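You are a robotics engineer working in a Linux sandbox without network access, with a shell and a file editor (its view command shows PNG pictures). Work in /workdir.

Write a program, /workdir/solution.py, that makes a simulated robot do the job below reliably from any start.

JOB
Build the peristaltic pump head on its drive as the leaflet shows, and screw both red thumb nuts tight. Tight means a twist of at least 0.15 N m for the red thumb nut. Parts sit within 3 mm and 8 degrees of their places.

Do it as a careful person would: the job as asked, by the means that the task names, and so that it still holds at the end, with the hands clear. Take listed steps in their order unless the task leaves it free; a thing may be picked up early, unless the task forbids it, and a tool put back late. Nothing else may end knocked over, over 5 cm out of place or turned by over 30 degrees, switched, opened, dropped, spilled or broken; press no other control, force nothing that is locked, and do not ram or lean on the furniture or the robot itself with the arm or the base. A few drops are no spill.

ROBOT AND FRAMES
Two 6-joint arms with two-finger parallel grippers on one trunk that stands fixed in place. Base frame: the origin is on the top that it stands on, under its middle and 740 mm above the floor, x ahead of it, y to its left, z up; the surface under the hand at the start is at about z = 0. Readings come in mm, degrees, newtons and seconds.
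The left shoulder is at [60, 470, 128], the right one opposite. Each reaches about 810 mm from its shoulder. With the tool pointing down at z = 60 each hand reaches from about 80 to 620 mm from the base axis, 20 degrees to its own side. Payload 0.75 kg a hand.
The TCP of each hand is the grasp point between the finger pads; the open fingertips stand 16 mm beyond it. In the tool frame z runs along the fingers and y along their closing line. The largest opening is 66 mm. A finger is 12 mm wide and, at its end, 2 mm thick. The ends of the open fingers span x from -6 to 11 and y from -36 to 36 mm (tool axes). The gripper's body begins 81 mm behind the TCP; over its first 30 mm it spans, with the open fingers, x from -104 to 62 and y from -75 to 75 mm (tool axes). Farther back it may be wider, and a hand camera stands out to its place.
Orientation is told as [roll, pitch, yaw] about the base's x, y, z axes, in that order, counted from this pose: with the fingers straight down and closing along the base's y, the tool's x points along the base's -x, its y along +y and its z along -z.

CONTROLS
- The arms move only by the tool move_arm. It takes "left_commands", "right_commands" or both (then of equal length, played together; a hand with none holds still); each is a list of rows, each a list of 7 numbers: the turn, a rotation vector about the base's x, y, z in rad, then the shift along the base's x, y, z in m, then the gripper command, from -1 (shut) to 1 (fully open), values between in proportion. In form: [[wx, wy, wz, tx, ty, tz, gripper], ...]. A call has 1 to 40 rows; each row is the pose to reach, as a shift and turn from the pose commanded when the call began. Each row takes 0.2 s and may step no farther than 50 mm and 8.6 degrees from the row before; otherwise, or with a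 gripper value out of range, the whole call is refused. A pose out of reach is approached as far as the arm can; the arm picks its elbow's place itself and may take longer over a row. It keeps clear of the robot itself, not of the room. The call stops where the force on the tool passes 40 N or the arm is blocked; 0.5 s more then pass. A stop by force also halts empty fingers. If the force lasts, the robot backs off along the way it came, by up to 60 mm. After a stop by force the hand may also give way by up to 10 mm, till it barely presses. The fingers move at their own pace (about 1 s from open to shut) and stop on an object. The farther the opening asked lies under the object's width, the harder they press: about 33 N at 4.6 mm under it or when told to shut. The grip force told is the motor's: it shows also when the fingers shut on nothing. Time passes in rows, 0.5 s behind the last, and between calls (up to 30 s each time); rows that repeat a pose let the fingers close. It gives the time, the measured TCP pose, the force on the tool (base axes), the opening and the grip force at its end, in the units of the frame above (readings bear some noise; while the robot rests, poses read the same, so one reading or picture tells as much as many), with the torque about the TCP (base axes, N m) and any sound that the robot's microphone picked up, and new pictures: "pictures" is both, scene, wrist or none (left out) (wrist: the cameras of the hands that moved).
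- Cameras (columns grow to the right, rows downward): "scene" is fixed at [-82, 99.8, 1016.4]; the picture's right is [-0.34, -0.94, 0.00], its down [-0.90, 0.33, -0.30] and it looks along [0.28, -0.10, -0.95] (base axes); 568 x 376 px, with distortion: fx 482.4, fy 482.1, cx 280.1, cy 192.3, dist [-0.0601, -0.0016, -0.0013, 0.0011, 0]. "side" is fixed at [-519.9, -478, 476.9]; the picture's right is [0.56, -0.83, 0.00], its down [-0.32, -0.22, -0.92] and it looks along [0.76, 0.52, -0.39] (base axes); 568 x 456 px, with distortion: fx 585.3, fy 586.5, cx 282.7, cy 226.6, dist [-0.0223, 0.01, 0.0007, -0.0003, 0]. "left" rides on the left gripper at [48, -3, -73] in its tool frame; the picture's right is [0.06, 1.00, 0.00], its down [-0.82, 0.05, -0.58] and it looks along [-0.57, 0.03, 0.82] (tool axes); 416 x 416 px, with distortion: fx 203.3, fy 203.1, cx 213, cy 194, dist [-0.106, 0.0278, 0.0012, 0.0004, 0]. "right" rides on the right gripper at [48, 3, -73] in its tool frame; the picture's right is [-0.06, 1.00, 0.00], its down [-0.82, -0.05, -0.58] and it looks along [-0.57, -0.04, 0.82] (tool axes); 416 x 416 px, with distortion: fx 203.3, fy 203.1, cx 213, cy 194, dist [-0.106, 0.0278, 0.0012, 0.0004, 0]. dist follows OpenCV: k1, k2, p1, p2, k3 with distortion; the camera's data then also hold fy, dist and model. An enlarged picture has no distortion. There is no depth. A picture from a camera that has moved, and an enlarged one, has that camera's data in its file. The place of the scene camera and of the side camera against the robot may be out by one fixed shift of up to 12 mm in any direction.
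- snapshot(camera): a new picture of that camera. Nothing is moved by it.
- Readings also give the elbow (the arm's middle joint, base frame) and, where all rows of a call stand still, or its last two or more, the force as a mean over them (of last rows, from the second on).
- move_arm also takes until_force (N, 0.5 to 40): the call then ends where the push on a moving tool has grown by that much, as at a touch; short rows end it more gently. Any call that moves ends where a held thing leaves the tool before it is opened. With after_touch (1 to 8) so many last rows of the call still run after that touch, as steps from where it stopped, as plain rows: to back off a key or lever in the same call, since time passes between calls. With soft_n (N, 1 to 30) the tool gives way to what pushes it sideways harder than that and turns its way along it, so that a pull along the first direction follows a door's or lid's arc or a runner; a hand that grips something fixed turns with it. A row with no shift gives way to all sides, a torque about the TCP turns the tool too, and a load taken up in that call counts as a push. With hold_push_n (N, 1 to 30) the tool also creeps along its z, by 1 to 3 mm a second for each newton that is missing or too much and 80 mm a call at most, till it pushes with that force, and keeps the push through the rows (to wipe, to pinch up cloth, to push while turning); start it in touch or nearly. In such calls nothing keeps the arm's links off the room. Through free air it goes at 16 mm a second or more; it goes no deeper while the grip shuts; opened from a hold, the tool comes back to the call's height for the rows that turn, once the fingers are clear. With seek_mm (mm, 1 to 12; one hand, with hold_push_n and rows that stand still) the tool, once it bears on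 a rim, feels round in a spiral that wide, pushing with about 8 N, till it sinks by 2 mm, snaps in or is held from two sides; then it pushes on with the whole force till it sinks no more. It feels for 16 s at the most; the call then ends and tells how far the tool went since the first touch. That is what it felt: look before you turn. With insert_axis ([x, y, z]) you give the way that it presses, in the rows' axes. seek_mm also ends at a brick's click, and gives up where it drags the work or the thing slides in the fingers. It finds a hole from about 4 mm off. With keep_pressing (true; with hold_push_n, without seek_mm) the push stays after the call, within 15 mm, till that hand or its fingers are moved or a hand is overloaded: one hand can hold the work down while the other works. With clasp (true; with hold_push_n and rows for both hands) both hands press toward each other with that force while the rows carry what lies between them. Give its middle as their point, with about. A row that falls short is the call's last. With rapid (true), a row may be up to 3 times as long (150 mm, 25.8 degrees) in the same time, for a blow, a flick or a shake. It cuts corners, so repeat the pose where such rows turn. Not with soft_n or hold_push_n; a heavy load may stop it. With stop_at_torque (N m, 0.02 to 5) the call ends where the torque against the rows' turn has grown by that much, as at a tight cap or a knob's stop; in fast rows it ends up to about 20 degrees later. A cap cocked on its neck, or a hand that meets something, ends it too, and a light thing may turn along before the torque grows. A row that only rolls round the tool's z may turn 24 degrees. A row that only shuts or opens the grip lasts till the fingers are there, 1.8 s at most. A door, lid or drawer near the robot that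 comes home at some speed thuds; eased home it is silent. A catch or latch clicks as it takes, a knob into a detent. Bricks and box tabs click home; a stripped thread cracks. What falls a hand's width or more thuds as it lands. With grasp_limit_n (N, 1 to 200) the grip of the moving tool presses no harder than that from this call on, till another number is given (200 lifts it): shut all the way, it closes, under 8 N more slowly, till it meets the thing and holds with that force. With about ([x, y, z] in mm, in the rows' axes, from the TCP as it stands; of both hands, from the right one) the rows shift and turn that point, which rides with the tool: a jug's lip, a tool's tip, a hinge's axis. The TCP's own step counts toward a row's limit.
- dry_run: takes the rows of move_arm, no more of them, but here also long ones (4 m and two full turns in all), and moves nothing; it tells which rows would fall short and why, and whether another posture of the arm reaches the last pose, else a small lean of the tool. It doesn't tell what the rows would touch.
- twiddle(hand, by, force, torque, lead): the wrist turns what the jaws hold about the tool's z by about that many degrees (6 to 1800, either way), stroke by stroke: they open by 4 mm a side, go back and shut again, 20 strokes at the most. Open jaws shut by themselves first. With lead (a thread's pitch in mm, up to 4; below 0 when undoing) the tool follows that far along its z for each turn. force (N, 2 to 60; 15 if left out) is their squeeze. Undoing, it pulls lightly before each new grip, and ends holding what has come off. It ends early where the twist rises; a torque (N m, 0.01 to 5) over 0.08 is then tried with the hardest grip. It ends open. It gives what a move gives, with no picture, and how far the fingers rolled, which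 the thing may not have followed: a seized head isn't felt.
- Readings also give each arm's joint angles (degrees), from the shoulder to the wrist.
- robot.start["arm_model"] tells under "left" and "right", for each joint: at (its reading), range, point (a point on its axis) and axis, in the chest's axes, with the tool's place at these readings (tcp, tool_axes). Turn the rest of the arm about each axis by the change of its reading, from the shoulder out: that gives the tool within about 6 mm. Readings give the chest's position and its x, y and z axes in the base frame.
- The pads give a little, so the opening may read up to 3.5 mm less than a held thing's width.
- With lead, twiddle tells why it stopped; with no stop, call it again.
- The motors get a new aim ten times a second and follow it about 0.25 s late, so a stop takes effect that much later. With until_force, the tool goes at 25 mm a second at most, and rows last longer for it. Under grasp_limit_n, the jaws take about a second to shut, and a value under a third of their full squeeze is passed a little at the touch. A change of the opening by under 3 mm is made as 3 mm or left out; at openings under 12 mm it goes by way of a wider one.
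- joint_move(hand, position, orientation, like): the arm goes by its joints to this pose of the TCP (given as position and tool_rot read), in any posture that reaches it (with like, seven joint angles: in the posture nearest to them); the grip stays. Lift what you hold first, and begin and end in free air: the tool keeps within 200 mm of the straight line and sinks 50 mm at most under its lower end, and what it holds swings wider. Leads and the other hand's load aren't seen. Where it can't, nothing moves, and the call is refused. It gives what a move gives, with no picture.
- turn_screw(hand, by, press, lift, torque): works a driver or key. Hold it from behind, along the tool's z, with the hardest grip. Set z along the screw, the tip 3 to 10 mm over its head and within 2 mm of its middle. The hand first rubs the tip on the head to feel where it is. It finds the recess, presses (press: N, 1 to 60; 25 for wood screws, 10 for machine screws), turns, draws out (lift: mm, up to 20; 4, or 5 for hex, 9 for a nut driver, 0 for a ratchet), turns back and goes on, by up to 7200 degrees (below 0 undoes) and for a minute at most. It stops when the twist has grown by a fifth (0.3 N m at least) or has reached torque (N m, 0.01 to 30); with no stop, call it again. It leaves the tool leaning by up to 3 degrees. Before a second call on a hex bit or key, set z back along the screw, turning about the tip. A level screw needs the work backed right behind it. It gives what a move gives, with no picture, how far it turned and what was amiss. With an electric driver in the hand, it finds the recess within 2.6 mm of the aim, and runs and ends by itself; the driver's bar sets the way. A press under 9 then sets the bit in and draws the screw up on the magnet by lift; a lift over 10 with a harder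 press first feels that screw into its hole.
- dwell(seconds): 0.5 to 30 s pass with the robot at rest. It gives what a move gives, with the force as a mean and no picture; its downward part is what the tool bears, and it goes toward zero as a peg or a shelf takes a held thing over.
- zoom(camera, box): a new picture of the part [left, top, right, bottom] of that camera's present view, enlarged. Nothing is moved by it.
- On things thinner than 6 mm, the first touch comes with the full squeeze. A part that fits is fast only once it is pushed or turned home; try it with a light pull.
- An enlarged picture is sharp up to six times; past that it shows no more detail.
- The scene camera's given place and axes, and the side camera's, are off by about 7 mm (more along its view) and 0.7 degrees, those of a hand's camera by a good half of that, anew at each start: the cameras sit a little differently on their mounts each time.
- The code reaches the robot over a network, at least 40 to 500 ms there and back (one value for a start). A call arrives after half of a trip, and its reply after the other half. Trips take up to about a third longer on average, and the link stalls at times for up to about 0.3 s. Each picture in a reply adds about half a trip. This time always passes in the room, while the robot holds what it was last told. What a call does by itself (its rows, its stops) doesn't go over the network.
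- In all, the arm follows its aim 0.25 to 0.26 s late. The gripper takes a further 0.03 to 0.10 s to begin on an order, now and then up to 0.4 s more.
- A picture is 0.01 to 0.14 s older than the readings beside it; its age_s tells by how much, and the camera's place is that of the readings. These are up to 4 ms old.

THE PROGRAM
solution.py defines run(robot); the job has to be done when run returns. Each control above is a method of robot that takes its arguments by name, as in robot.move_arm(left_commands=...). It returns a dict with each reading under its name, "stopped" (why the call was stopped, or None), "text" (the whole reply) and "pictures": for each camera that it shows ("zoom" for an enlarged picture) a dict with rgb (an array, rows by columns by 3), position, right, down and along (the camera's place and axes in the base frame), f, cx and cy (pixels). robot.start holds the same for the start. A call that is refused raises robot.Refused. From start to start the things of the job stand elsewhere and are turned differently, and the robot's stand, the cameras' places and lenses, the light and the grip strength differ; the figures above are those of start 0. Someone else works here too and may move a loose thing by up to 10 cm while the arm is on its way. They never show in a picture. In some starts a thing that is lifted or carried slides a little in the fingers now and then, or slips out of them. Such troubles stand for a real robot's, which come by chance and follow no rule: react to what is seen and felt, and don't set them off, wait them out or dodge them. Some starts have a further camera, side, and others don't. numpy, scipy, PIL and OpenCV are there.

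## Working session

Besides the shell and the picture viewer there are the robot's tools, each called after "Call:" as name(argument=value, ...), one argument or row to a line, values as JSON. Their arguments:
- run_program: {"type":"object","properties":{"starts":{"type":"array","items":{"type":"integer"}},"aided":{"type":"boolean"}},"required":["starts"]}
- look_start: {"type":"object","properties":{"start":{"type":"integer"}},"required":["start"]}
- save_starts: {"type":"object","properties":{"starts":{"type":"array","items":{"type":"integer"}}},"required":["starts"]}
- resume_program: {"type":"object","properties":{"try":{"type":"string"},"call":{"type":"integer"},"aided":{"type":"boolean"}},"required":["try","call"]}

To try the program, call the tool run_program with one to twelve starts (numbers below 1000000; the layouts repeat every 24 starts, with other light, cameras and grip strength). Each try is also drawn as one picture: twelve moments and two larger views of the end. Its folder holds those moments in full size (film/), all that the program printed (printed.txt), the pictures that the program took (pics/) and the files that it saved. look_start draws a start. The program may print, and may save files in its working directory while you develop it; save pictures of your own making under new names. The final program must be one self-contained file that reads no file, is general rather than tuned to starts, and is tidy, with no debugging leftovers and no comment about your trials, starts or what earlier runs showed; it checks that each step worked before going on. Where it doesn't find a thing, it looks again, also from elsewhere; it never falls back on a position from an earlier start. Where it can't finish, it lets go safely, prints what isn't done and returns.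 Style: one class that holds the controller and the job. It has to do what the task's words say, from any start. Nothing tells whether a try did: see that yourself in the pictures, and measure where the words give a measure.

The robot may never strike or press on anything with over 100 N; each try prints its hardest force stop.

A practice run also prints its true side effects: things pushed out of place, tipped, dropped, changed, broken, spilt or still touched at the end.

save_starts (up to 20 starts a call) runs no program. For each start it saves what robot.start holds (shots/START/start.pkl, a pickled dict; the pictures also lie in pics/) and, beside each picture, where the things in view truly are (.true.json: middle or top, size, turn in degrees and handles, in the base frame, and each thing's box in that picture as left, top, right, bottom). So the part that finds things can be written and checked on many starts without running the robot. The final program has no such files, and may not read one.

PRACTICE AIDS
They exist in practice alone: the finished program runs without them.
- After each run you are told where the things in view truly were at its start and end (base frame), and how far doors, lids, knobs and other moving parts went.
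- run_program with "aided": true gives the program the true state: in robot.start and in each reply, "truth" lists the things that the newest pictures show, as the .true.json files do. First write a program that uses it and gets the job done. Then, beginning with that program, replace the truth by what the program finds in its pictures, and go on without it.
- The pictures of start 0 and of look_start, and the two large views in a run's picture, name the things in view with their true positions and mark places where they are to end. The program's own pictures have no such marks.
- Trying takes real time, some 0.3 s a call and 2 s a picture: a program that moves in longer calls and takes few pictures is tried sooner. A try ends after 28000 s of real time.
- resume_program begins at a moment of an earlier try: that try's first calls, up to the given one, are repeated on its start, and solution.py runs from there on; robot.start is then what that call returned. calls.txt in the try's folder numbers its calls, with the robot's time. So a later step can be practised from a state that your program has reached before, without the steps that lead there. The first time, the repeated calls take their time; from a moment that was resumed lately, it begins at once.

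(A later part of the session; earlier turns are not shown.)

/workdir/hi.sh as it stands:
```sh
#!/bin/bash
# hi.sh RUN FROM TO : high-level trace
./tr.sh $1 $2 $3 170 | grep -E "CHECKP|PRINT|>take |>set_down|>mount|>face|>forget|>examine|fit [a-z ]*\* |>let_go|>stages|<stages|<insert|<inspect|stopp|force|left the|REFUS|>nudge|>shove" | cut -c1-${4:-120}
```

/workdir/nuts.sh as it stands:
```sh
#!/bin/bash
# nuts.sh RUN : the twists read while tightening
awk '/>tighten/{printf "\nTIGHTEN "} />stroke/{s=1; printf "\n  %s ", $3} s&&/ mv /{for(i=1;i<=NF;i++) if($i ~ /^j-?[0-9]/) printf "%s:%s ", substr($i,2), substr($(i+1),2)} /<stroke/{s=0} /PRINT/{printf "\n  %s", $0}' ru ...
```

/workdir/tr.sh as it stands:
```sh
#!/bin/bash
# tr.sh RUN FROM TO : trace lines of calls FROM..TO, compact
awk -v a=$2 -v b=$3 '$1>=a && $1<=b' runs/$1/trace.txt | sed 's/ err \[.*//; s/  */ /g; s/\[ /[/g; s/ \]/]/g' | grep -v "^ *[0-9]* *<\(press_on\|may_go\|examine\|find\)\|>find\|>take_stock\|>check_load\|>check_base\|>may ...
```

Call:
run_program(
  starts=[240,247,251,253,256,261],
)

```text
start 240: the program ran to its end; ended at 694 s after 295 calls; force stops 0; side effects: none; picture: runs/036_start240/film.png
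truly, at the start (base frame, mm): pump drive middle [170.0, 34.0, 58.0], turned 133.0 degrees; rotor middle [100.0, -216.0, 16.0], turned -48.0 degrees; rotor plate middle [183.0, -220.0, 22.0], turned -82.0 degrees; roller middle [9.0, -228.0, 10.0], turned 84.0 degrees; roller middle [322.0, -139.0, 10.0], turned -126.0 degrees; roller middle [207.0, -308.0, 10.0], turned 178.0 degrees; roller middle [26.0, -78.0, 10.0], turned 92.0 degrees; tube cassette middle [273.0, 300.0, 13.0], turned -115.0 degrees; red thumb nut middle [10.0, 186.0, 7.0], turned 55.0 degrees; red thumb nut middle [252.0, 199.0, 7.0], turned -87.0 degrees; pump head leaflet middle [491.0, 84.0, 133.0], turned -96.0 degrees; rotor rest middle [177.0, -176.0, 9.0], turned -82.0 degrees
truly, at the end (base frame, mm): pump drive middle [170.0, 34.0, 58.0], turned 133.0 degrees; rotor middle [180.0, 43.0, 85.0], turned -48.0 degrees; rotor plate middle [183.0, -220.0, 22.0], turned -82.0 degrees; roller middle [172.0, -106.0, 16.0], turned 108.0 degrees; roller middle [164.0, 30.0, 85.0], turned -68.0 degrees; roller middle [193.0, 28.0, 85.0], turned -64.0 degrees; roller middle [195.0, 57.0, 85.0], turned 177.0 degrees; tube cassette middle [273.0, 300.0, 13.0], turned -115.0 degrees; red thumb nut middle [10.0, 186.0, 7.0], turned 55.0 degrees; red thumb nut middle [252.0, 199.0, 7.0], turned -87.0 degrees; rotor rest middle [177.0, -176.0, 9.0], turned -82.0 degrees
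the roller has slipped out of the hand
the roller has slipped out of the hand
Gave up: no roller is to be seen that a hand can take. Not done: rolle
done 4

start 247: the program ran to its end; ended at 400 s after 211 calls; force stops 0; side effects: none; picture: runs/036_start247/film.png
truly, at the start (base frame, mm): pump drive middle [194.0, 60.0, 58.0], turned -90.0 degrees; rotor middle [36.0, -147.0, 16.0], turned -16.0 degrees; rotor plate middle [200.0, -210.0, 22.0], turned -88.0 degrees; roller middle [131.0, -48.0, 10.0], turned 167.0 degrees; roller middle [117.0, -291.0, 10.0], turned 79.0 degrees; roller middle [285.0, -80.0, 10.0], turned -177.0 degrees; roller middle [253.0, -290.0, 10.0], turned -171.0 degrees; tube cassette middle [164.0, 275.0, 13.0], turned -136.0 degrees; red thumb nut middle [53.0, 310.0, 7.0], turned 111.0 degrees; red thumb nut middle [126.0, -85.0, 7.0], turned 79.0 degrees; pump head leaflet middle [442.0, -37.0, 133.0], turned -89.0 degrees; rotor rest middle [198.0, -166.0, 9.0], turned -88.0 degrees
truly, at the end (base frame, mm): pump drive middle [194.0, 60.0, 58.0], turned -90.0 degrees; rotor middle [180.0, 60.0, 85.0], turned -91.0 degrees; rotor plate middle [200.0, -210.0, 22.0], turned -88.0 degrees; roller middle [181.0, 81.0, 85.0], turned 166.0 degrees; roller middle [180.0, 39.0, 85.0], turned 86.0 degrees; roller middle [195.0, 24.0, 76.0], turned -120.0 degrees; roller middle [159.0, 61.0, 85.0], turned -22.0 degrees; tube cassette middle [164.0, 275.0, 13.0], turned -136.0 degrees; red thumb nut middle [53.0, 310.0, 7.0], turned 111.0 degrees; red thumb nut middle [126.0, -85.0, 7.0], turned 79.0 degrees; rotor rest middle [198.0, -166.0, 9.0], turned -88.0 degrees
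the roller has slipped out of the hand
Gave up: no roller is to be seen that a hand can take. Not done: rolle
done 4

start 251: the program ran to its end; ended at 816 s after 570 calls; force stops 0; side effects: none; picture: runs/036_start251/film.png
truly, at the start (base frame, mm): pump drive middle [190.0, 75.0, 58.0], turned 0.0 degrees; rotor middle [-17.0, -157.0, 16.0], turned 179.0 degrees; rotor plate middle [253.0, -218.0, 22.0], turned -103.0 degrees; roller middle [108.0, -148.0, 10.0], turned -52.0 degrees; roller middle [130.0, -55.0, 10.0], turned 82.0 degrees; roller middle [298.0, -324.0, 10.0], turned 179.0 degrees; roller middle [2.0, -253.0, 10.0], turned 94.0 degrees; tube cassette middle [99.0, 281.0, 13.0], turned -172.0 degrees; red thumb nut middle [188.0, 189.0, 7.0], turned 32.0 degrees; red thumb nut middle [297.0, 315.0, 7.0], turned -158.0 degrees; pump head leaflet middle [463.0, 137.0, 133.0], turned -89.0 degrees; rotor rest middle [263.0, -175.0, 9.0], turned -103.0 degrees
truly, at the end (base frame, mm): pump drive middle [190.0, 75.0, 58.0], turned 0.0 degrees; rotor middle [190.0, 61.0, 85.0], turned 91.0 degrees; rotor plate middle [190.0, 61.0, 99.0], turned -89.0 degrees; roller middle [211.0, 62.0, 85.0], turned 169.0 degrees; roller middle [190.0, 82.0, 85.0], turned -116.0 degrees; roller middle [169.0, 61.0, 85.0], turned 154.0 degrees; tube cassette middle [190.0, 74.0, 79.0], turned 0.0 degrees; red thumb nut middle [190.0, 61.0, 110.0], turned -124.0 degrees; red thumb nut middle [190.0, 125.0, 99.0], turned 87.0 degrees; rotor rest middle [263.0, -175.0, 9.0], turned -103.0 degrees; pump head leaflet middle [463.0, 137.0, 133.0], turned -89.0 degrees
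the rotor has slipped out of the hand
the roller has slipped out of the hand
the nut has slipped out of the hand
the nut has slipped out of the hand
done 9

start 253: the program ran to its end; ended at 1787 s after 1231 calls; force stops 0; side effects: none; picture: runs/036_start253/film.png
truly, at the start (base frame, mm): pump drive middle [266.0, 106.0, 58.0], turned 16.0 degrees; rotor middle [162.0, -317.0, 16.0], turned 9.0 degrees; rotor plate middle [90.0, -171.0, 22.0], turned -91.0 degrees; roller middle [82.0, -314.0, 10.0], turned 135.0 degrees; roller middle [100.0, 135.0, 10.0], turned 6.0 degrees; roller middle [190.0, -115.0, 10.0], turned -3.0 degrees; roller middle [206.0, -26.0, 10.0], turned -53.0 degrees; tube cassette middle [217.0, 313.0, 13.0], turned 75.0 degrees; red thumb nut middle [116.0, 198.0, 7.0], turned -48.0 degrees; red thumb nut middle [90.0, 96.0, 7.0], turned 166.0 degrees; pump head leaflet middle [500.0, 74.0, 133.0], turned -86.0 degrees; rotor rest middle [90.0, -127.0, 9.0], turned -91.0 degrees
truly, at the end (base frame, mm): pump drive middle [266.0, 106.0, 58.0], turned 15.0 degrees; rotor middle [270.0, 93.0, 85.0], turned -78.0 degrees; rotor plate middle [269.0, 93.0, 99.0], turned 12.0 degrees; roller middle [274.0, 73.0, 85.0], turned -73.0 degrees; roller middle [290.0, 97.0, 85.0], turned 33.0 degrees; roller middle [265.0, 113.0, 85.0], turned 50.0 degrees; roller middle [249.0, 88.0, 85.0], turned 96.0 degrees; tube cassette middle [266.0, 105.0, 79.0], turned 15.0 degrees; red thumb nut middle [269.0, 93.0, 110.0], turned -103.0 degrees; red thumb nut middle [253.0, 155.0, 99.0], turned 5.0 degrees; rotor rest middle [90.0, -127.0, 9.0], turned -91.0 degrees; pump head leaflet middle [500.0, 74.0,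 133.0], turned -86.0 degrees
the rotor has slipped out of the hand
the roller has slipped out of the hand
the plate has slipped out of the hand
the nut has slipped out of the hand
the nut isn't made out on its thread
the drive had to be looked for anew

start 256: the program ran to its end; ended at 1566 s after 442 calls; force stops 0; side effects: none; picture: runs/036_start256/film.png
truly, at the start (base frame, mm): pump drive middle [235.0, 24.0, 58.0], turned -179.0 degrees; rotor middle [51.0, -260.0, 16.0], turned -49.0 degrees; rotor plate middle [218.0, -225.0, 22.0], turned -109.0 degrees; roller middle [1.0, -138.0, 10.0], turned -121.0 degrees; roller middle [6.0, 162.0, 10.0], turned -62.0 degrees; roller middle [120.0, 22.0, 10.0], turned -19.0 degrees; roller middle [58.0, -95.0, 10.0], turned -17.0 degrees; tube cassette middle [194.0, 219.0, 13.0], turned 151.0 degrees; red thumb nut middle [294.0, 396.0, 7.0], turned -59.0 degrees; red thumb nut middle [29.0, 220.0, 7.0], turned 94.0 degrees; pump head leaflet middle [443.0, -10.0, 133.0], turned -90.0 degrees; rotor rest middle [232.0, -183.0, 9.0], turned -109.0 degrees
truly, at the end (base frame, mm): pump drive middle [235.0, 24.0, 58.0], turned -179.0 degrees; rotor middle [235.0, 38.0, 85.0], turned -88.0 degrees; rotor plate middle [218.0, -225.0, 22.0], turned -109.0 degrees; roller middle [234.0, 59.0, 85.0], turned -133.0 degrees; roller middle [401.0, 360.0, 8.0], turned -152.0 degrees; roller middle [213.0, 37.0, 85.0], turned -8.0 degrees; roller middle [235.0, 18.0, 85.0], turned 66.0 degrees; tube cassette middle [194.0, 219.0, 13.0], turned 151.0 degrees; red thumb nut middle [294.0, 396.0, 7.0], turned -59.0 degrees; red thumb nut middle [29.0, 220.0, 7.0], turned 94.0 degrees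; rotor rest middle [232.0, -183.0, 9.0], turned -109.0 degrees
the rotor has slipped out of the hand
the roller has slipped out of the hand
the roller has slipped out of the hand
Gave up: the roller doesn't go on. Not done: roller, plate, cassette, 
done 4

start 261: the program ran to its end; ended at 892 s after 511 calls; force stops 0; side effects: none; picture: runs/036_start261/film.png
truly, at the start (base frame, mm): pump drive middle [231.0, 56.0, 58.0], turned 164.0 degrees; rotor middle [34.0, -171.0, 16.0], turned -24.0 degrees; rotor plate middle [284.0, -227.0, 22.0], turned -102.0 degrees; roller middle [115.0, -16.0, 10.0], turned -95.0 degrees; roller middle [113.0, 74.0, 10.0], turned -177.0 degrees; roller middle [13.0, -233.0, 10.0], turned 87.0 degrees; roller middle [149.0, -89.0, 10.0], turned -42.0 degrees; tube cassette middle [207.0, 295.0, 13.0], turned 61.0 degrees; red thumb nut middle [96.0, 225.0, 7.0], turned 52.0 degrees; red thumb nut middle [-9.0, 242.0, 7.0], turned -78.0 degrees; pump head leaflet middle [487.0, -3.0, 133.0], turned -87.0 degrees; rotor rest middle [293.0, -184.0, 9.0], turned -102.0 degrees
truly, at the end (base frame, mm): pump drive middle [230.0, 57.0, 58.0], turned 164.0 degrees; rotor middle [234.0, 71.0, 85.0], turned 73.0 degrees; rotor plate middle [235.0, 71.0, 99.0], turned -107.0 degrees; roller middle [228.0, 51.0, 85.0], turned -53.0 degrees; roller middle [241.0, 91.0, 85.0], turned 75.0 degrees; roller middle [215.0, 77.0, 85.0], turned -170.0 degrees; roller middle [254.0, 64.0, 85.0], turned -87.0 degrees; tube cassette middle [231.0, 58.0, 79.0], turned 164.0 degrees; red thumb nut middle [216.0, 9.0, 99.0], turned 39.0 degrees; red thumb nut middle [234.0, 71.0, 110.0], turned -89.0 degrees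; rotor rest middle [293.0, -184.0, 9.0], turned -102.0 degrees
the rotor has slipped out of the hand
the nut has slipped out of the hand
done 9
```

```bash
cd /workdir; grep -h "DROP" runs/036_*/trace.txt | sed 's/  */ /g' | tr '\n' ';'; echo; for r in 240 247 256; do echo == $r; n=$(grep DROP runs/036_start$r/trace.txt | tail -1 | awk '{print $1}'); ./hi.sh 036_start$r $n $((n+70)) 130 | grep -v "stages" | head -32; done
```

```text
 79 PRINT DROP roller [ 53.3 -84.2 77.6];121 PRINT DROP roller [131.2 -70.5 134.6]; 92 PRINT DROP roller [195.4 23.9 121.9]; 36 PRINT DROP rotor [ -12.5 -161.7 92.1]; 80 PRINT DROP roller [133.6 -51.7 31.2];327 PRINT DROP nut [188.5 193.4 29.2];451 PRINT DROP nut [188.8 166.1 163.2]; 32 PRINT DROP rotor [ 163.3 -319.1 27.4];147 PRINT DROP roller [213.8 -43.3 72.1];237 PRINT DROP plate [207.2 12.6 168.3];463 PRINT DROP nut [114.3 200.6 27.1]; 34 PRINT DROP rotor [ 48.5 -262.5 28.4]; 86 PRINT DROP roller [116.4 24.9 28.3];159 PRINT DROP roller [100.3 122.3 145.8]; 34 PRINT DROP rotor [ 37.8 -175.7 26. ];409 PRINT DROP nut [ 44.1 208.1 161.6];
== 240
121 PRINT DROP roller [131.2 -70.5 134.6]
124 >let_go R 10.0
126 PRINT the roller has slipped out of the hand
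126 >forget roller[132.6 -69.9 134.]
126 <inspect False
126 >take roller[211.8 -307.5 -1.5] .
127 >examine R roller[211.8 -307.5 -1.5]
128 fit roller* 0.99/124 at [213.1 -306.9 -0.6] yaw -0.0 tilt 0.3 d [1.3 0.6 0.9 0.2 -0.1 -0.]
136 >mount R rotor[187.4 44. 69.] [[21. 0. 6.] [0. 21. 6.] [-21. 0. 6.]]
148 <insert True
148 >let_go R 45.0
151 <inspect True
151 CHECKPOINT 151
151 >face [116.2 -155.9 3.1] 90
152 >examine R roller[122. -163.4 3.3]
153 fit roller* 1.00/96 at [117.4 -162.9 7.] yaw -22.5 tilt 91.2 d [-4.6 0.5 3.8 -0.1 -0.1 -0.2]
153 fit roller* 0.21/27 at [109. -159.6 2.6] yaw -0.3 tilt 0.8 d [-2.3 -3. 2.6 -0.5 -0.7 -0.3]
153 fit roller* 0.94/104 at [105.5 -148.9 8.8] yaw 9.8 tilt 93.2 d [-5.9 -2.7 1.2 -7.2 29.6 39.4]
154 fit roller* 0.06/3 at [-58. -119.5 0.3] yaw -0.0 tilt 0.0 d [-0.8 0. 0.3 -0. -0. -0.]
154 fit roller* 0.44/21 at [-60.8 -111.1 7.9] yaw -2.1 tilt 89.9 d [-1.7 -2.4 0.2 -0.1 -0. -2.1]
154 >take roller[117.4 -162.9 7.] .
155 >examine R roller[117.4 -162.9 7.]
156 fit roller* 1.00/95 at [117.6 -163.3 7.7] yaw -51.9 tilt 90.7 d [0.2 -0.4 0.6 0.4 0.3 0.3]
156 fit roller* 0.31/39 at [112.9 -157.5 -1.4] yaw 0.2 tilt 0.6 d [0.8 -1.1 -1.4 -0.1 0.6 0.2]
156 fit roller* 1.00/95 at [117.6 -163.3 7.7] yaw 8.2 tilt 90.6 d [5.8 -16.8 0.1 -156.5 -54.3 -42.1]
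164 >mount R rotor[187.6 45. 69.6] [[0. 21. 6.] [-21. 0. 6.]]
164 >set_down R <itertools.chain object at 0x7f72b5b97df0>
168 mv 7 went [0.9 -0.6 -13.2] off [1.2 -0.4 12.5 0. -0.2 0.1] F [1.7 0.9 1.7] w 14.8 j11 M-0.04 10 w 6 (right hand): the force on
169 mv 4 went [-0.7 -0.6 -0.2] off [0.5 -1. 12.3 -0.1 -0. 0.1] F [-0.7 -1.2 3.] w 14.8 j11 M-0.02 10 w 3 (right hand): the force o
169 >let_go R
171 >face [292.5 -257. 8.3] 90
172 >examine R roller[284.3 -261.8 8.3]
== 247
 92 PRINT DROP roller [195.4 23.9 121.9]
 95 >let_go R 10.0
 97 PRINT the roller has slipped out of the hand
105 <inspect False
105 >take roller[181.6 40.3 106.3] .
107 >examine L roller[181.6 40.3 106.3]
108 fit roller* 0.25/31 at [187.7 41.1 107.] yaw 44.8 tilt 0.9 d [6.1 0.8 0.6 -0.2 0.9 0.]
108 >forget roller[181.6 40.3 106.3]
109 >take roller[254. -288.8 -2.3] .
111 >examine R roller[254. -288.8 -2.3]
112 fit roller* 0.98/117 at [252.3 -290.2 -0.7] yaw 0.0 tilt 0.5 d [-1.7 -1.4 1.6 0.3 -0.4 0.]
121 >mount R rotor[180.5 60.9 68.2] [[21. 0. 6.] [0. 21. 6.] [0. -21. 6.]]
136 <insert True
136 >let_go R 45.0
139 <inspect True
139 CHECKPOINT 139
139 >take roller[116.4 -289.5 0.7] .
140 >examine R roller[116.4 -289.5 0.7]
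141 fit roller* 0.99/125 at [115.9 -290.6 -1.] yaw -0.0 tilt 0.4 d [-0.5 -1.1 -1.8 0.4 -0.1 -0.]
148 >mount R rotor[180.4 60.4 68.1] [[21. 0. 6.] [0. 21. 6.]]
160 <insert True
160 >let_go R 45.0
== 256
159 PRINT DROP roller [100.3 122.3 145.8]
162 >let_go L 10.0
164 PRINT the roller has slipped out of the hand
164 >forget roller[101.8 120.8 145.5]
164 <inspect False
164 >take roller[-3.5 -143. -1.1] .
165 >examine L roller[-3.5 -143. -1.1]
166 fit roller* 0.24/30 at [-5.6 -143.5 -0.7] yaw 0.1 tilt 0.8 d [-2. -0.5 0.4 -0.8 0. 0.1]
166 fit roller* 0.99/125 at [-2.9 -134.1 -2.8] yaw 0.0 tilt 1.0 d [0.8 2.3 -2.8 1. 0.3 0.]
167 fit roller* 0.27/34 at [-71.3 -131.3 -0.5] yaw 0.0 tilt 0.5 d [0.4 1.2 -0.5 -0.3 -0.4 0.]
167 fit roller* 0.57/58 at [-67.3 -141.9 6.7] yaw 6.2 tilt 92.8 d [5.7 -17.7 -1. -159.2 -53. -43.8]
168 >take roller[-2.9 -134.1 -2.8] .
169 >examine L roller[-2.9 -134.1 -2.8]
170 fit roller* 0.98/123 at [-3.5 -135.4 -2.2] yaw 0.1 tilt 0.8 d [-0.7 -1.2 0.6 0.7 0.3 0.]
172 >take roller[-3.5 -135.4 -2.2] .
174 >examine R roller[-3.5 -135.4 -2.2]
175 fit roller* 1.00/125 at [-3. -140.8 -0.] yaw 0.1 tilt 0.3 d [0.5 -5.4 2.2 0.3 -0.1 0.]
189 >mount R rotor[229.8 38. 68.8] [[0. 21. 6.] [-21. 0. 6.]]
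202 <insert True
202 >let_go R 45.0
205 <inspect True
205 CHECKPOINT 205
205 >face [-72.9 -134.2 6.2] 90
206 >examine R roller[-67.3 -141.9 6.7]
207 fit roller* 0.15/14 at [-79.2 -143.2 5.3] yaw 4.5 tilt 93.9 d [-12. -1.4 -1.3 -0.9 -0.7 -1.7]
207 >forget roller[-67.3 -141.9 6.7]
207 >face [-77. -368.4 5.6] 90
208 >examine R roller[-74.2 -377.4 6.7]
209 fit roller* 0.11/3 at [-82.3 -375.7 6.9] yaw 18.0 tilt 97.2 d [-8.1 1.8 0.2 -0.1 -0. 0.1]
209 >forget roller[-74.2 -377.4 6.7]
209 >face [-77. -368.4 0.] 240
211 fit roller* 0.25/26 at [-165.4 -480.9 0.2] yaw -0.0 tilt 0.2 d [-3.3 2.7 0.2 0.1 0.2 -0.]
```

```bash
cd /workdir && ./hi.sh 036_start240 171 300 130 | grep -v "stages" | head -24; echo ==; ./hi.sh 036_start256 211 445 130 | grep -v "stages\|fit " | awk '{$1=$1};1' | head -50 | tr '\n' ';'; echo; echo ==;  ./hi.sh 036_start253 463 1300 110 | grep -v "stages\|fit " | awk '{$1=$1};1' | head -40 | tr '\n' ';'
```

```text
171 >face [292.5 -257. 8.3] 90
172 >examine R roller[284.3 -261.8 8.3]
173 fit roller* 1.00/94 at [283.7 -261.4 8.7] yaw -149.8 tilt 90.2 d [-0.6 0.4 0.4 -0.1 0.1 0.2]
173 fit roller* 0.30/38 at [290.3 -257.2 -1.2] yaw -0.1 tilt 2.0 d [-1.2 -0.3 -1.2 1.9 0.5 -0.1]
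173 fit roller* 0.93/106 at [299.9 -252.1 9.9] yaw 0.0 tilt 94.4 d [7.7 -5.2 2.3 -27.8 -56.5 -56.4]
174 >take roller[283.7 -261.4 8.7] .
175 >examine R roller[283.7 -261.4 8.7]
176 fit roller* 0.85/99 at [285.2 -259.5 12.] yaw -149.7 tilt 93.5 d [1.5 1.9 3.3 -1.7 2.9 -0.1]
176 fit roller* 0.22/28 at [293.4 -256.8 0.9] yaw -0.0 tilt 0.4 d [3.5 -0.6 0.9 0.4 0. -0.]
176 fit roller* 0.84/98 at [285.1 -259.5 11.9] yaw 0.1 tilt 93.5 d [-3.7 -12.8 4.3 -117.2 70.4 70.5]
177 >take roller[285.2 -259.5 12.] .
178 >examine R roller[285.2 -259.5 12.]
179 fit roller* 1.00/97 at [283.4 -261.3 9.] yaw -149.7 tilt 90.0 d [-1.7 -1.8 -2.9 1.8 -3. 0.1]
179 fit roller* 0.30/37 at [289.6 -257.5 0.2] yaw 0.2 tilt 0.7 d [-1.9 -0.9 0.2 0.6 0.4 0.2]
179 fit roller* 0.99/96 at [283.4 -261.3 9.] yaw 0.3 tilt 90.1 d [-8.5 -14.4 1.4 -117.3 67.4 67.8]
186 >mount R rotor[187.6 45. 69.6] [[0. 21. 6.] [-21. 0. 6.]]
186 >set_down R <itertools.chain object at 0x7f72b5ca3250>
190 mv 7 went [-0.9 2.2 -13.1] off [-0.8 1. 12.6 -0.2 0.1 0.1] F [-1. -1.6 -0.1] w 14.8 j40 M0.04 10 w 6 (right hand): the force o
191 mv 4 went [-0.1 -0.2 -0.1] off [-0.9 0.8 12.5 -0.1 0.1 0.2] F [-0.2 -0.6 1.3] w 14.8 j39 M0.01 10 w 3 (right hand): the force 
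191 >let_go R
193 >face [303.1 -255.2 8.5] 90
194 >examine R roller[293.6 -255.3 8.5]
195 fit roller* 1.00/95 at [293.2 -255.2 8.7] yaw -179.6 tilt 90.7 d [-0.4 0.1 0.1 -0. 0.5 0.3]
195 fit roller* 0.17/22 at [301.4 -258.4 2.3] yaw 0.2 tilt 0.7 d [-1. -2.9 2.3 0.4 0.6 0.2]
==
213 >take roller[84.1 85.5 -1.6] .;215 >examine L roller[84.1 85.5 -1.6];217 >take roller[93. 86. 7.3] .;218 >examine L roller[93. 86. 7.3];229 >mount L rotor[229.6 37.9 69.5] [[0. 21. 6.]];229 >set_down L <itertools.chain object at 0x7f7c41280be0>;233 mv 7 went [0.7 0.3 -9.7] off [1.5 -0.4 15. -0.1 -0.1 -0.1] F [-0.3 -1. 4.] w 14.6 j48 M0.02 10 w 6 (left hand): the force on t;234 mv 4 went [0.2 -0. -0.] off [1.7 -0.4 15. -0.1 -0.3 0.1] F [-0.4 -0.1 2.1] w 14.6 j48 M0.00 10 w 3 (left hand): the force on t;234 >let_go L;236 >face [401.8 355.5 10.9] 90;237 >examine L roller[406.5 347.3 11.];239 >take roller[404.7 347.8 12.4] .;240 >examine L roller[404.7 347.8 12.4];246 mv 6 went [4.5 -11.2 -10.1] off [-1. 6.4 3.9 -0.1 0.1 0.1] F [0.8 -1. 0.9] w 27.9 j120 M0.00 14 w 7 (left hand): the force on;247 mv 2 went [0.4 0.1 -0.] off [-0.6 6.6 3.9 -0. -0.2 0.1] F [-0.9 -1.1 1.2] w 27.6 j120 M0.00 14 w 3 (left hand): the force on t;248 >face [407.9 348.2 10.6] 90;249 >examine L roller[412.7 340. 11.2];251 >take roller[404.6 347.8 12.4] .;252 >examine L roller[404.6 347.8 12.4];260 >mount L rotor[229.6 37.9 69.5] [[0. 21. 6.]];260 >set_down L <itertools.chain object at 0x7f7c30fcdae0>;264 mv 7 went [0.4 0. -10.6] off [1.6 0.6 14.2 0.1 -0.2 -0.1] F [-1.4 -0.5 4.7] w 14.6 j46 M0.03 10 w 6 (left hand): the force on;265 mv 4 went [-1.4 0.5 0.1] off [0.1 1.1 14.3 0.2 0.2 -0.1] F [-0.9 0.9 0.6] w 14.6 j46 M0.05 10 w 3 (left hand): the force on th;265 >let_go L;267 >face [364.1 357.2 10.3] 90;268 >examine L roller[368.8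 348.9 10.3];270 >take roller[366.5 349.6 11.7] .;271 >examine L roller[366.5 349.6 11.7];273 >take roller[374.3 341.2 10.5] .;274 >examine L roller[374.3 341.2 10.5];282 >mount L rotor[229.6 37.9 69.5] [[0. 21. 6.]];282 >set_down L <itertools.chain object at 0x7f7c2e5efb20>;286 mv 7 went [1.2 -0. -11.4] off [1.7 -0.8 14.3 0.1 -0.3 0.1] F [-0.2 0.2 4.1] w 14.6 j45 M0.00 10 w 6 (left hand): the force on;287 mv 4 went [0. 0. 0.] off [1.7 -0.8 14.3 0.1 -0.3 0.1] F [0.1 -0.8 0.2] w 14.6 j45 M0.02 10 w 3 (left hand): the force on the t;287 >let_go L;289 >face [365.8 355.2 10.3] 90;290 >examine L roller[370.5 347. 10.3];292 >take roller[368.1 347.7 11.9] .;293 >examine L roller[368.1 347.7 11.9];295 >take roller[375.8 339.6 10.4] .;296 >examine L roller[375.8 339.6 10.4];305 >mount L rotor[229.6 37.9 69.5] [[0. 21. 6.]];305 >set_down L <itertools.chain object at 0x7f7c312ec430>;309 mv 7 went [0.5 -0.7 -9.7] off [0.8 -0.8 14.7 -0.1 -0.3 0.4] F [-0.5 -0.3 2.6] w 14.6 j-50 M0.03 10 w 6 (left hand): the force;310 mv 4 went [0.1 -0.1 0.] off [0.9 -0.9 14.7 -0.2 -0.4 0.3] F [1.1 -0.1 4.9] w 14.6 j-50 M-0.02 10 w 3 (left hand): the force on;310 >let_go L;312 >face [401. 355.1 10.7] 90;313 >examine L roller[409.2 359.9 10.7];315 >take roller[407.9 360.6 12.2] .;316 >examine L roller[407.9 360.6 12.2];
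==
463 PRINT DROP nut [114.3 200.6 27.1];466 >let_go L 10.0;468 PRINT the nut has slipped out of the hand;468 >forget nut[114.8 200.8 27.4];468 <inspect False;468 >face [114.7 200.7 0.] 240;470 >take nut[153.1 192.8 -1.6] .;471 >examine L nut[153.1 192.8 -1.6];483 >mount L drive with cassette[268.2 93.7 -0.2] [[0. 0. 102.9]];493 >let_go L 12.0;496 <inspect True;496 CHECKPOINT 496;1187 PRINT the nut isn't made out on its thread;1191 >face [268. 91.9 -2.5] 270;1194 PRINT the drive had to be looked for anew;1198 >face [269.1 95.2 -1.3] 270;1201 PRINT the drive had to be looked for anew;1205 >face [269.3 95.4 -1.2] 270;1208 PRINT the drive had to be looked for anew;1212 >face [269.3 95.4 -1.5] 270;1215 PRINT the drive had to be looked for anew;1219 >face [268.8 95.5 -2.2] 270;1222 PRINT the drive had to be looked for anew;1226 >face [268.8 95.3 -1.4] 270;1229 PRINT the drive had to be looked for anew;1231 PRINT thin_reach(arm, nut.pose[:3, 3] + 42 * UP, heading_of(true_pose(arm)))), nut.opening);
```

```bash
cd /workdir && ./nuts.sh 036_start253 130 | awk '/TIGHTEN/{n++} n==2' | awk 'NR<4 || NR%6==0 || NR>52' | head -34; ./tr.sh 036_start253 1180 1195 150; tail -12 runs/036_start253/trace.txt | cut -c1-150; ./tr.sh 036_start253 483 1190 | grep "fit nut" | awk 'NR<9||NR%8==0' | cut -c1-70
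```

```text
TIGHTEN 
  L -147:.08 -125:.01 -103:.01 -81:.03 -59:.02 -38:.03 -15:.00 6:.04 29:.04 51:.01 73:.01 95:.04 117:.04 139:-.01 154:-.01 
  L -145:-.03 -124:.03 -102:-.01 -80:.02 -58:.01 -36:.00 -14:-.03 8:.00 30:-.03 52:-.01 74:.01 95:.01 117:.03 139:.01 154:.01 
  L -146:-.03 -124:.04 -102:.01 -80:-.01 -59:-.02 -37:.03 -14:.00 7:-.01 29:-.01 51:.00 74:.02 95:.05 117:.00 139:.01 154:.00 
  L -142:.07 -121:.05 -99:.03 -77:.01 -55:.05 -33:.07 -12:.02 10:.04 33:.08 54:.08 77:.04 99:.03 121:.08 143:.02 159:.04 
  L -142:.01 -120:.01 -98:-.03 -77:-.04 -55:.02 -33:.00 -11:-.02 11:.00 33:-.01 55:.01 77:.01 99:-.02 121:-.02 143:-.04 158:.02 
  L -148:.02 -127:.04 -105:.06 -83:.07 -62:.07 -40:.06 -18:.05 4:.03 25:.02 47:.04 69:.02 91:.08 113:.01 135:.12 141:.04 
  L -149:.05 -127:.02 -105:.00 -83:.03 -61:-.02 -40:.08 -18:.00 4:-.03 26:.01 48:-.02 71:.03 93:.04 115:.05 137:.00 151:.02 
  1187    PRINT the nut isn't made out on its thread
  1229    PRINT the drive had to be looked for anew
1180 mv 1 went [-0. 0.5 -0.] off [0. 0.5 -0. 0. -0. 0.2] F [-0.9 4.9 12.7] w 18.2 j-41 M0.13 
1181 mv 1 went [0.1 0.4 0.3] off [0.1 0.4 0.3 0.1 -0.1 -0.2] F [1.9 -0.9 11.7] w 18.2 j-35 M0.08 
1181 <stroke [0.1 0.1]
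1182 mv 1 went [0.5 0.2 -0.] off [0.5 0.2 -0. 0. -0.1 -0.1] F [2.4 -4. 5.1] w 32.3 j-35 M0.01 
1182 <run_down [0.1 0.1]
1183 mv 3 went [-0.6 -0.1 20.6] off [-0.6 -0.1 -1.5 -0.1 0. -0.5] F [0.5 1.3 -3.9] w 32.3 j-34 M0.01 
1183 >travel L [269. 92.7 143.3] 32.4
1184 mv 1 went [0.8 -0.8 3.5] off [-0.3 0.7 0. -0. 0. -0.4] F [-2.4 4.1 -4.] w 32.3 j-34 M0.00 
1185 fit drive with cassette 0.48/274 at [268. 91.9 -2.5] yaw 15.1 tilt 0.0 d [-0.9 -2. -0.8 -0.3 0.8 -0.4]
1185 >run_down L nut[269.1 91. 100.7] 100.7
1185 >grip_nut L nut[269.1 91. 100.7] -153.8
1186 mv 2 went [0.7 -0.1 2.] off [0.6 -0.1 0.1 -0. -0.2 -0.6] F [-0.3 0. -4.] w 32.3 j-153 M-0.04 0.5 
1187 fit nut 0.44/68 at [268.7 93. 100.2] yaw -0.5 tilt 0.0 d [-0.4 2. -0.6 0.1 -0. -0.1]
1187 PRINT the nut isn't made out on its thread
1188 mv 1 went [0. 0.1 0.6] off [0. 0.1 0.6 0. 0. 0.5] F [-0.4 1.1 -4.2] w 32.3 j-154 M-0.04 
1189 mv 1 went [0. -0.2 0.5] off [0. -0.2 0.5 -0.1 -0. 0.] F [0.4 0.9 -4.] w 32.3 j-154 M0.02 
1189 >travel L [269.1 91. 142.7] 32.4
1190 mv 1 went [-0.5 -2.7 -1.9] off [-0.2 -0.4 1.8 -0.4 -0.2 0.1] F [-1.4 3.7 0.4] w 32.3 j-154 M0.01 
1191 fit drive with cassette 0.25/165 at [263.4 90.5 -2.9] yaw 14.8 tilt 0.0 d [-4.5 -1.5 -0.4 -0.4 0.8 -0.3]
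1191 >face [268. 91.9 -2.5] 270
1191 >go_over L [228.9 162.9 -2.5] 267.5 -61.2
1191 >travel L [228.9 162.9 267.5] 66.0
1192 mv 23 went [-41.7 72. 121.9] off [-1.7 -0.4 -1.1 -0.3 -0.3 -0.4] F [-0.5 0.1 -4.6] w 66.1 j-0 M-0.01 
1192 <face L
1193 >sight_drive L .
1193 fit drive with cassette* 0.76/714 at [269. 94.5 0.2] yaw 15.4 tilt 0.5 d [-0.2 2.5 0.2 0.1 -0.5 15.4]
1194 fit drive with cassette 0.79/743 at [269.1 95.2 -1.3] yaw 15.7 tilt 0.7 d [0.1 0.7 -1.5 0.5 0.4 0.2]
1194 <sight_drive .
1194 PRINT the drive had to be looked for anew
1195 mv 1 went [0.1 0.4 1.7] off [0.1 0.4 1.7 0. -0.1 -0.1] F [-0.2 0.2 -4.3] w 31.9 j-0 M-0.01 
    try: r = f(self, *a, **k)
             ~^^^^^^^^^^^^^^^
  File "solution.py", line 1859, in tighten
    self.travel(arm, next(within_reach(arm, nut.pose[:3, 3] + 42 * UP, heading_of(true_pose(arm)))), nut.opening)
                     ~~~~^^^^^^^^^^^^^^^^^^^^^^^^^^^^^^^^^^^^^^^^^^^^^^^^^^^^^^^^^^^^^^^^^^^^^^^^^^
StopIteration

1231 PRINT thin_reach(arm, nut.pose[:3, 3] + 42 * UP, heading_of(true_pose(arm)))), nut.opening)
                     ~~~~^^^^^^^^^^^^^^^^^^^^^^^^^^^^^^^^^^^^^^^^^^^^^^^^^^^^^^^^^^^^^^^^^^^^^^^^^^
StopIteration

1231 cpu 229
483 fit nut 0.85/90 at [0.5 0. 21.7] yaw 61.1 tilt 178.1 d [-0.9 0. 1.
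485 fit nut 0.87/94 at [1. 0.1 22.5] yaw 64.1 tilt 177.5 d [0.4 0. 0.8
489 fit nut 0.86/92 at [0.9 0.1 22.6] yaw 68.4 tilt 177.6 d [-0.1 0. 0
496 fit nut 0.72/105 at [269.3 94. 99.6] yaw -149.3 tilt 1.2 d [0.2 -0
496 fit nut 0.30/47 at [269.2 94. 105.9] yaw -149.3 tilt 0.3 d [0.2 -0
496 fit nut 0.19/30 at [268.5 94.4 111.7] yaw -149.3 tilt 0.8 d [-0.5 
496 fit nut 0.17/26 at [269.2 94. 119.] yaw -149.3 tilt 0.5 d [0.2 -0.
501 fit nut 0.76/118 at [268.7 93.9 99.2] yaw -149.1 tilt 1.2 d [-0.3 
664 fit nut 0.62/97 at [269. 92.7 99.9] yaw 0.0 tilt 0.0 d [0.2 0.1 -2
828 fit nut 0.58/91 at [268.6 92.6 100.] yaw 0.0 tilt 0.1 d [-0.7 -0.3
993 fit nut 0.64/100 at [269.2 92.7 99.7] yaw -0.0 tilt 0.1 d [0.6 -0.
1153 fit nut 0.67/104 at [268.7 93.7 99.5] yaw -0.0 tilt 0.1 d [-0.1 0
```

```bash
cd /workdir && ./tr.sh 036_start253 468 474 150 | grep fit; cat fitpics.py | head -20; python3 fitpics.py 036_start253 /tmp/m.png 470:r 472:r 472:0 483:0 501:r 501:0
```

```text
470 fit nut* 0.72/112 at [153.1 192.8 -1.6] yaw 0.0 tilt 0.6 d [-1.1 1.5 -1.6 -0.5 -0.3 0.]
470 fit nut* 0.88/97 at [159.8 195. 8.5] yaw 8.2 tilt 102.8 d [6.3 -4.5 -1.4 -17.3 -62. -54.1]
472 fit nut* 0.76/119 at [153.8 190.2 -4.2] yaw -0.0 tilt 0.9 d [0.8 -2.6 -2.6 -0.8 -0.4 -0.]
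import sys, pickle, numpy as np, cv2
# fitpics.py RUN OUT n1 n2 ... : pictures of the fits made after these calls (n or n:index)
run, out = sys.argv[1:3]
log = pickle.load(open('runs/%s/log.pkl' % run, 'rb'))
ims = []
for a in sys.argv[3:]:
    n, _, i = a.partition(':')
    fs = [e for e in log if e['call'] == 'note' and e['tag'] == 'fit' and e['n'] == int(n)]
    if fs and i != 'r':
        e = fs[int(i or 0)]
        im = cv2.resize(np.ascontiguousarray(e['rgb'][:, :, ::-1]), (480, 480), interpolation=cv2.INTER_CUBIC); k = 480 / e['rgb'].shape[0]
        for p, g in zip(e['px'], e['good']): cv2.circle(im, tuple(np.round((p + .5) * k - .5).astype(int).tolist()), 1, (0, 255, 0) if g else (0, 0, 255), -1)
        cv2.putText(im, '%s %s %.2f' % (a, e['kind'], e['share']), (4, 16), 0, .55, (0, 255, 255), 2)
    else:
        e = [e for e in log if e.get('n') == int(n) and 'r' in e][0]
        im = cv2.resize(np.ascontiguousarray(list(e['r']['pictures'].values())[0]['rgb'][:, :, ::-1]).astype(np.uint8), (480, 480), interpolation=cv2.INTER_CUBIC)
        cv2.putText(im, a, (4, 16), 0, .55, (0, 255, 255), 2)
    ims.append(im)
c = min(3, len(ims)); ims += [np.zeros_like(ims[0])] * (-len(ims) % c)
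cv2.imwrite(out, np.vstack([np.hstack(ims[i:i + c]) for i in range(0, len(ims), c)]))
```

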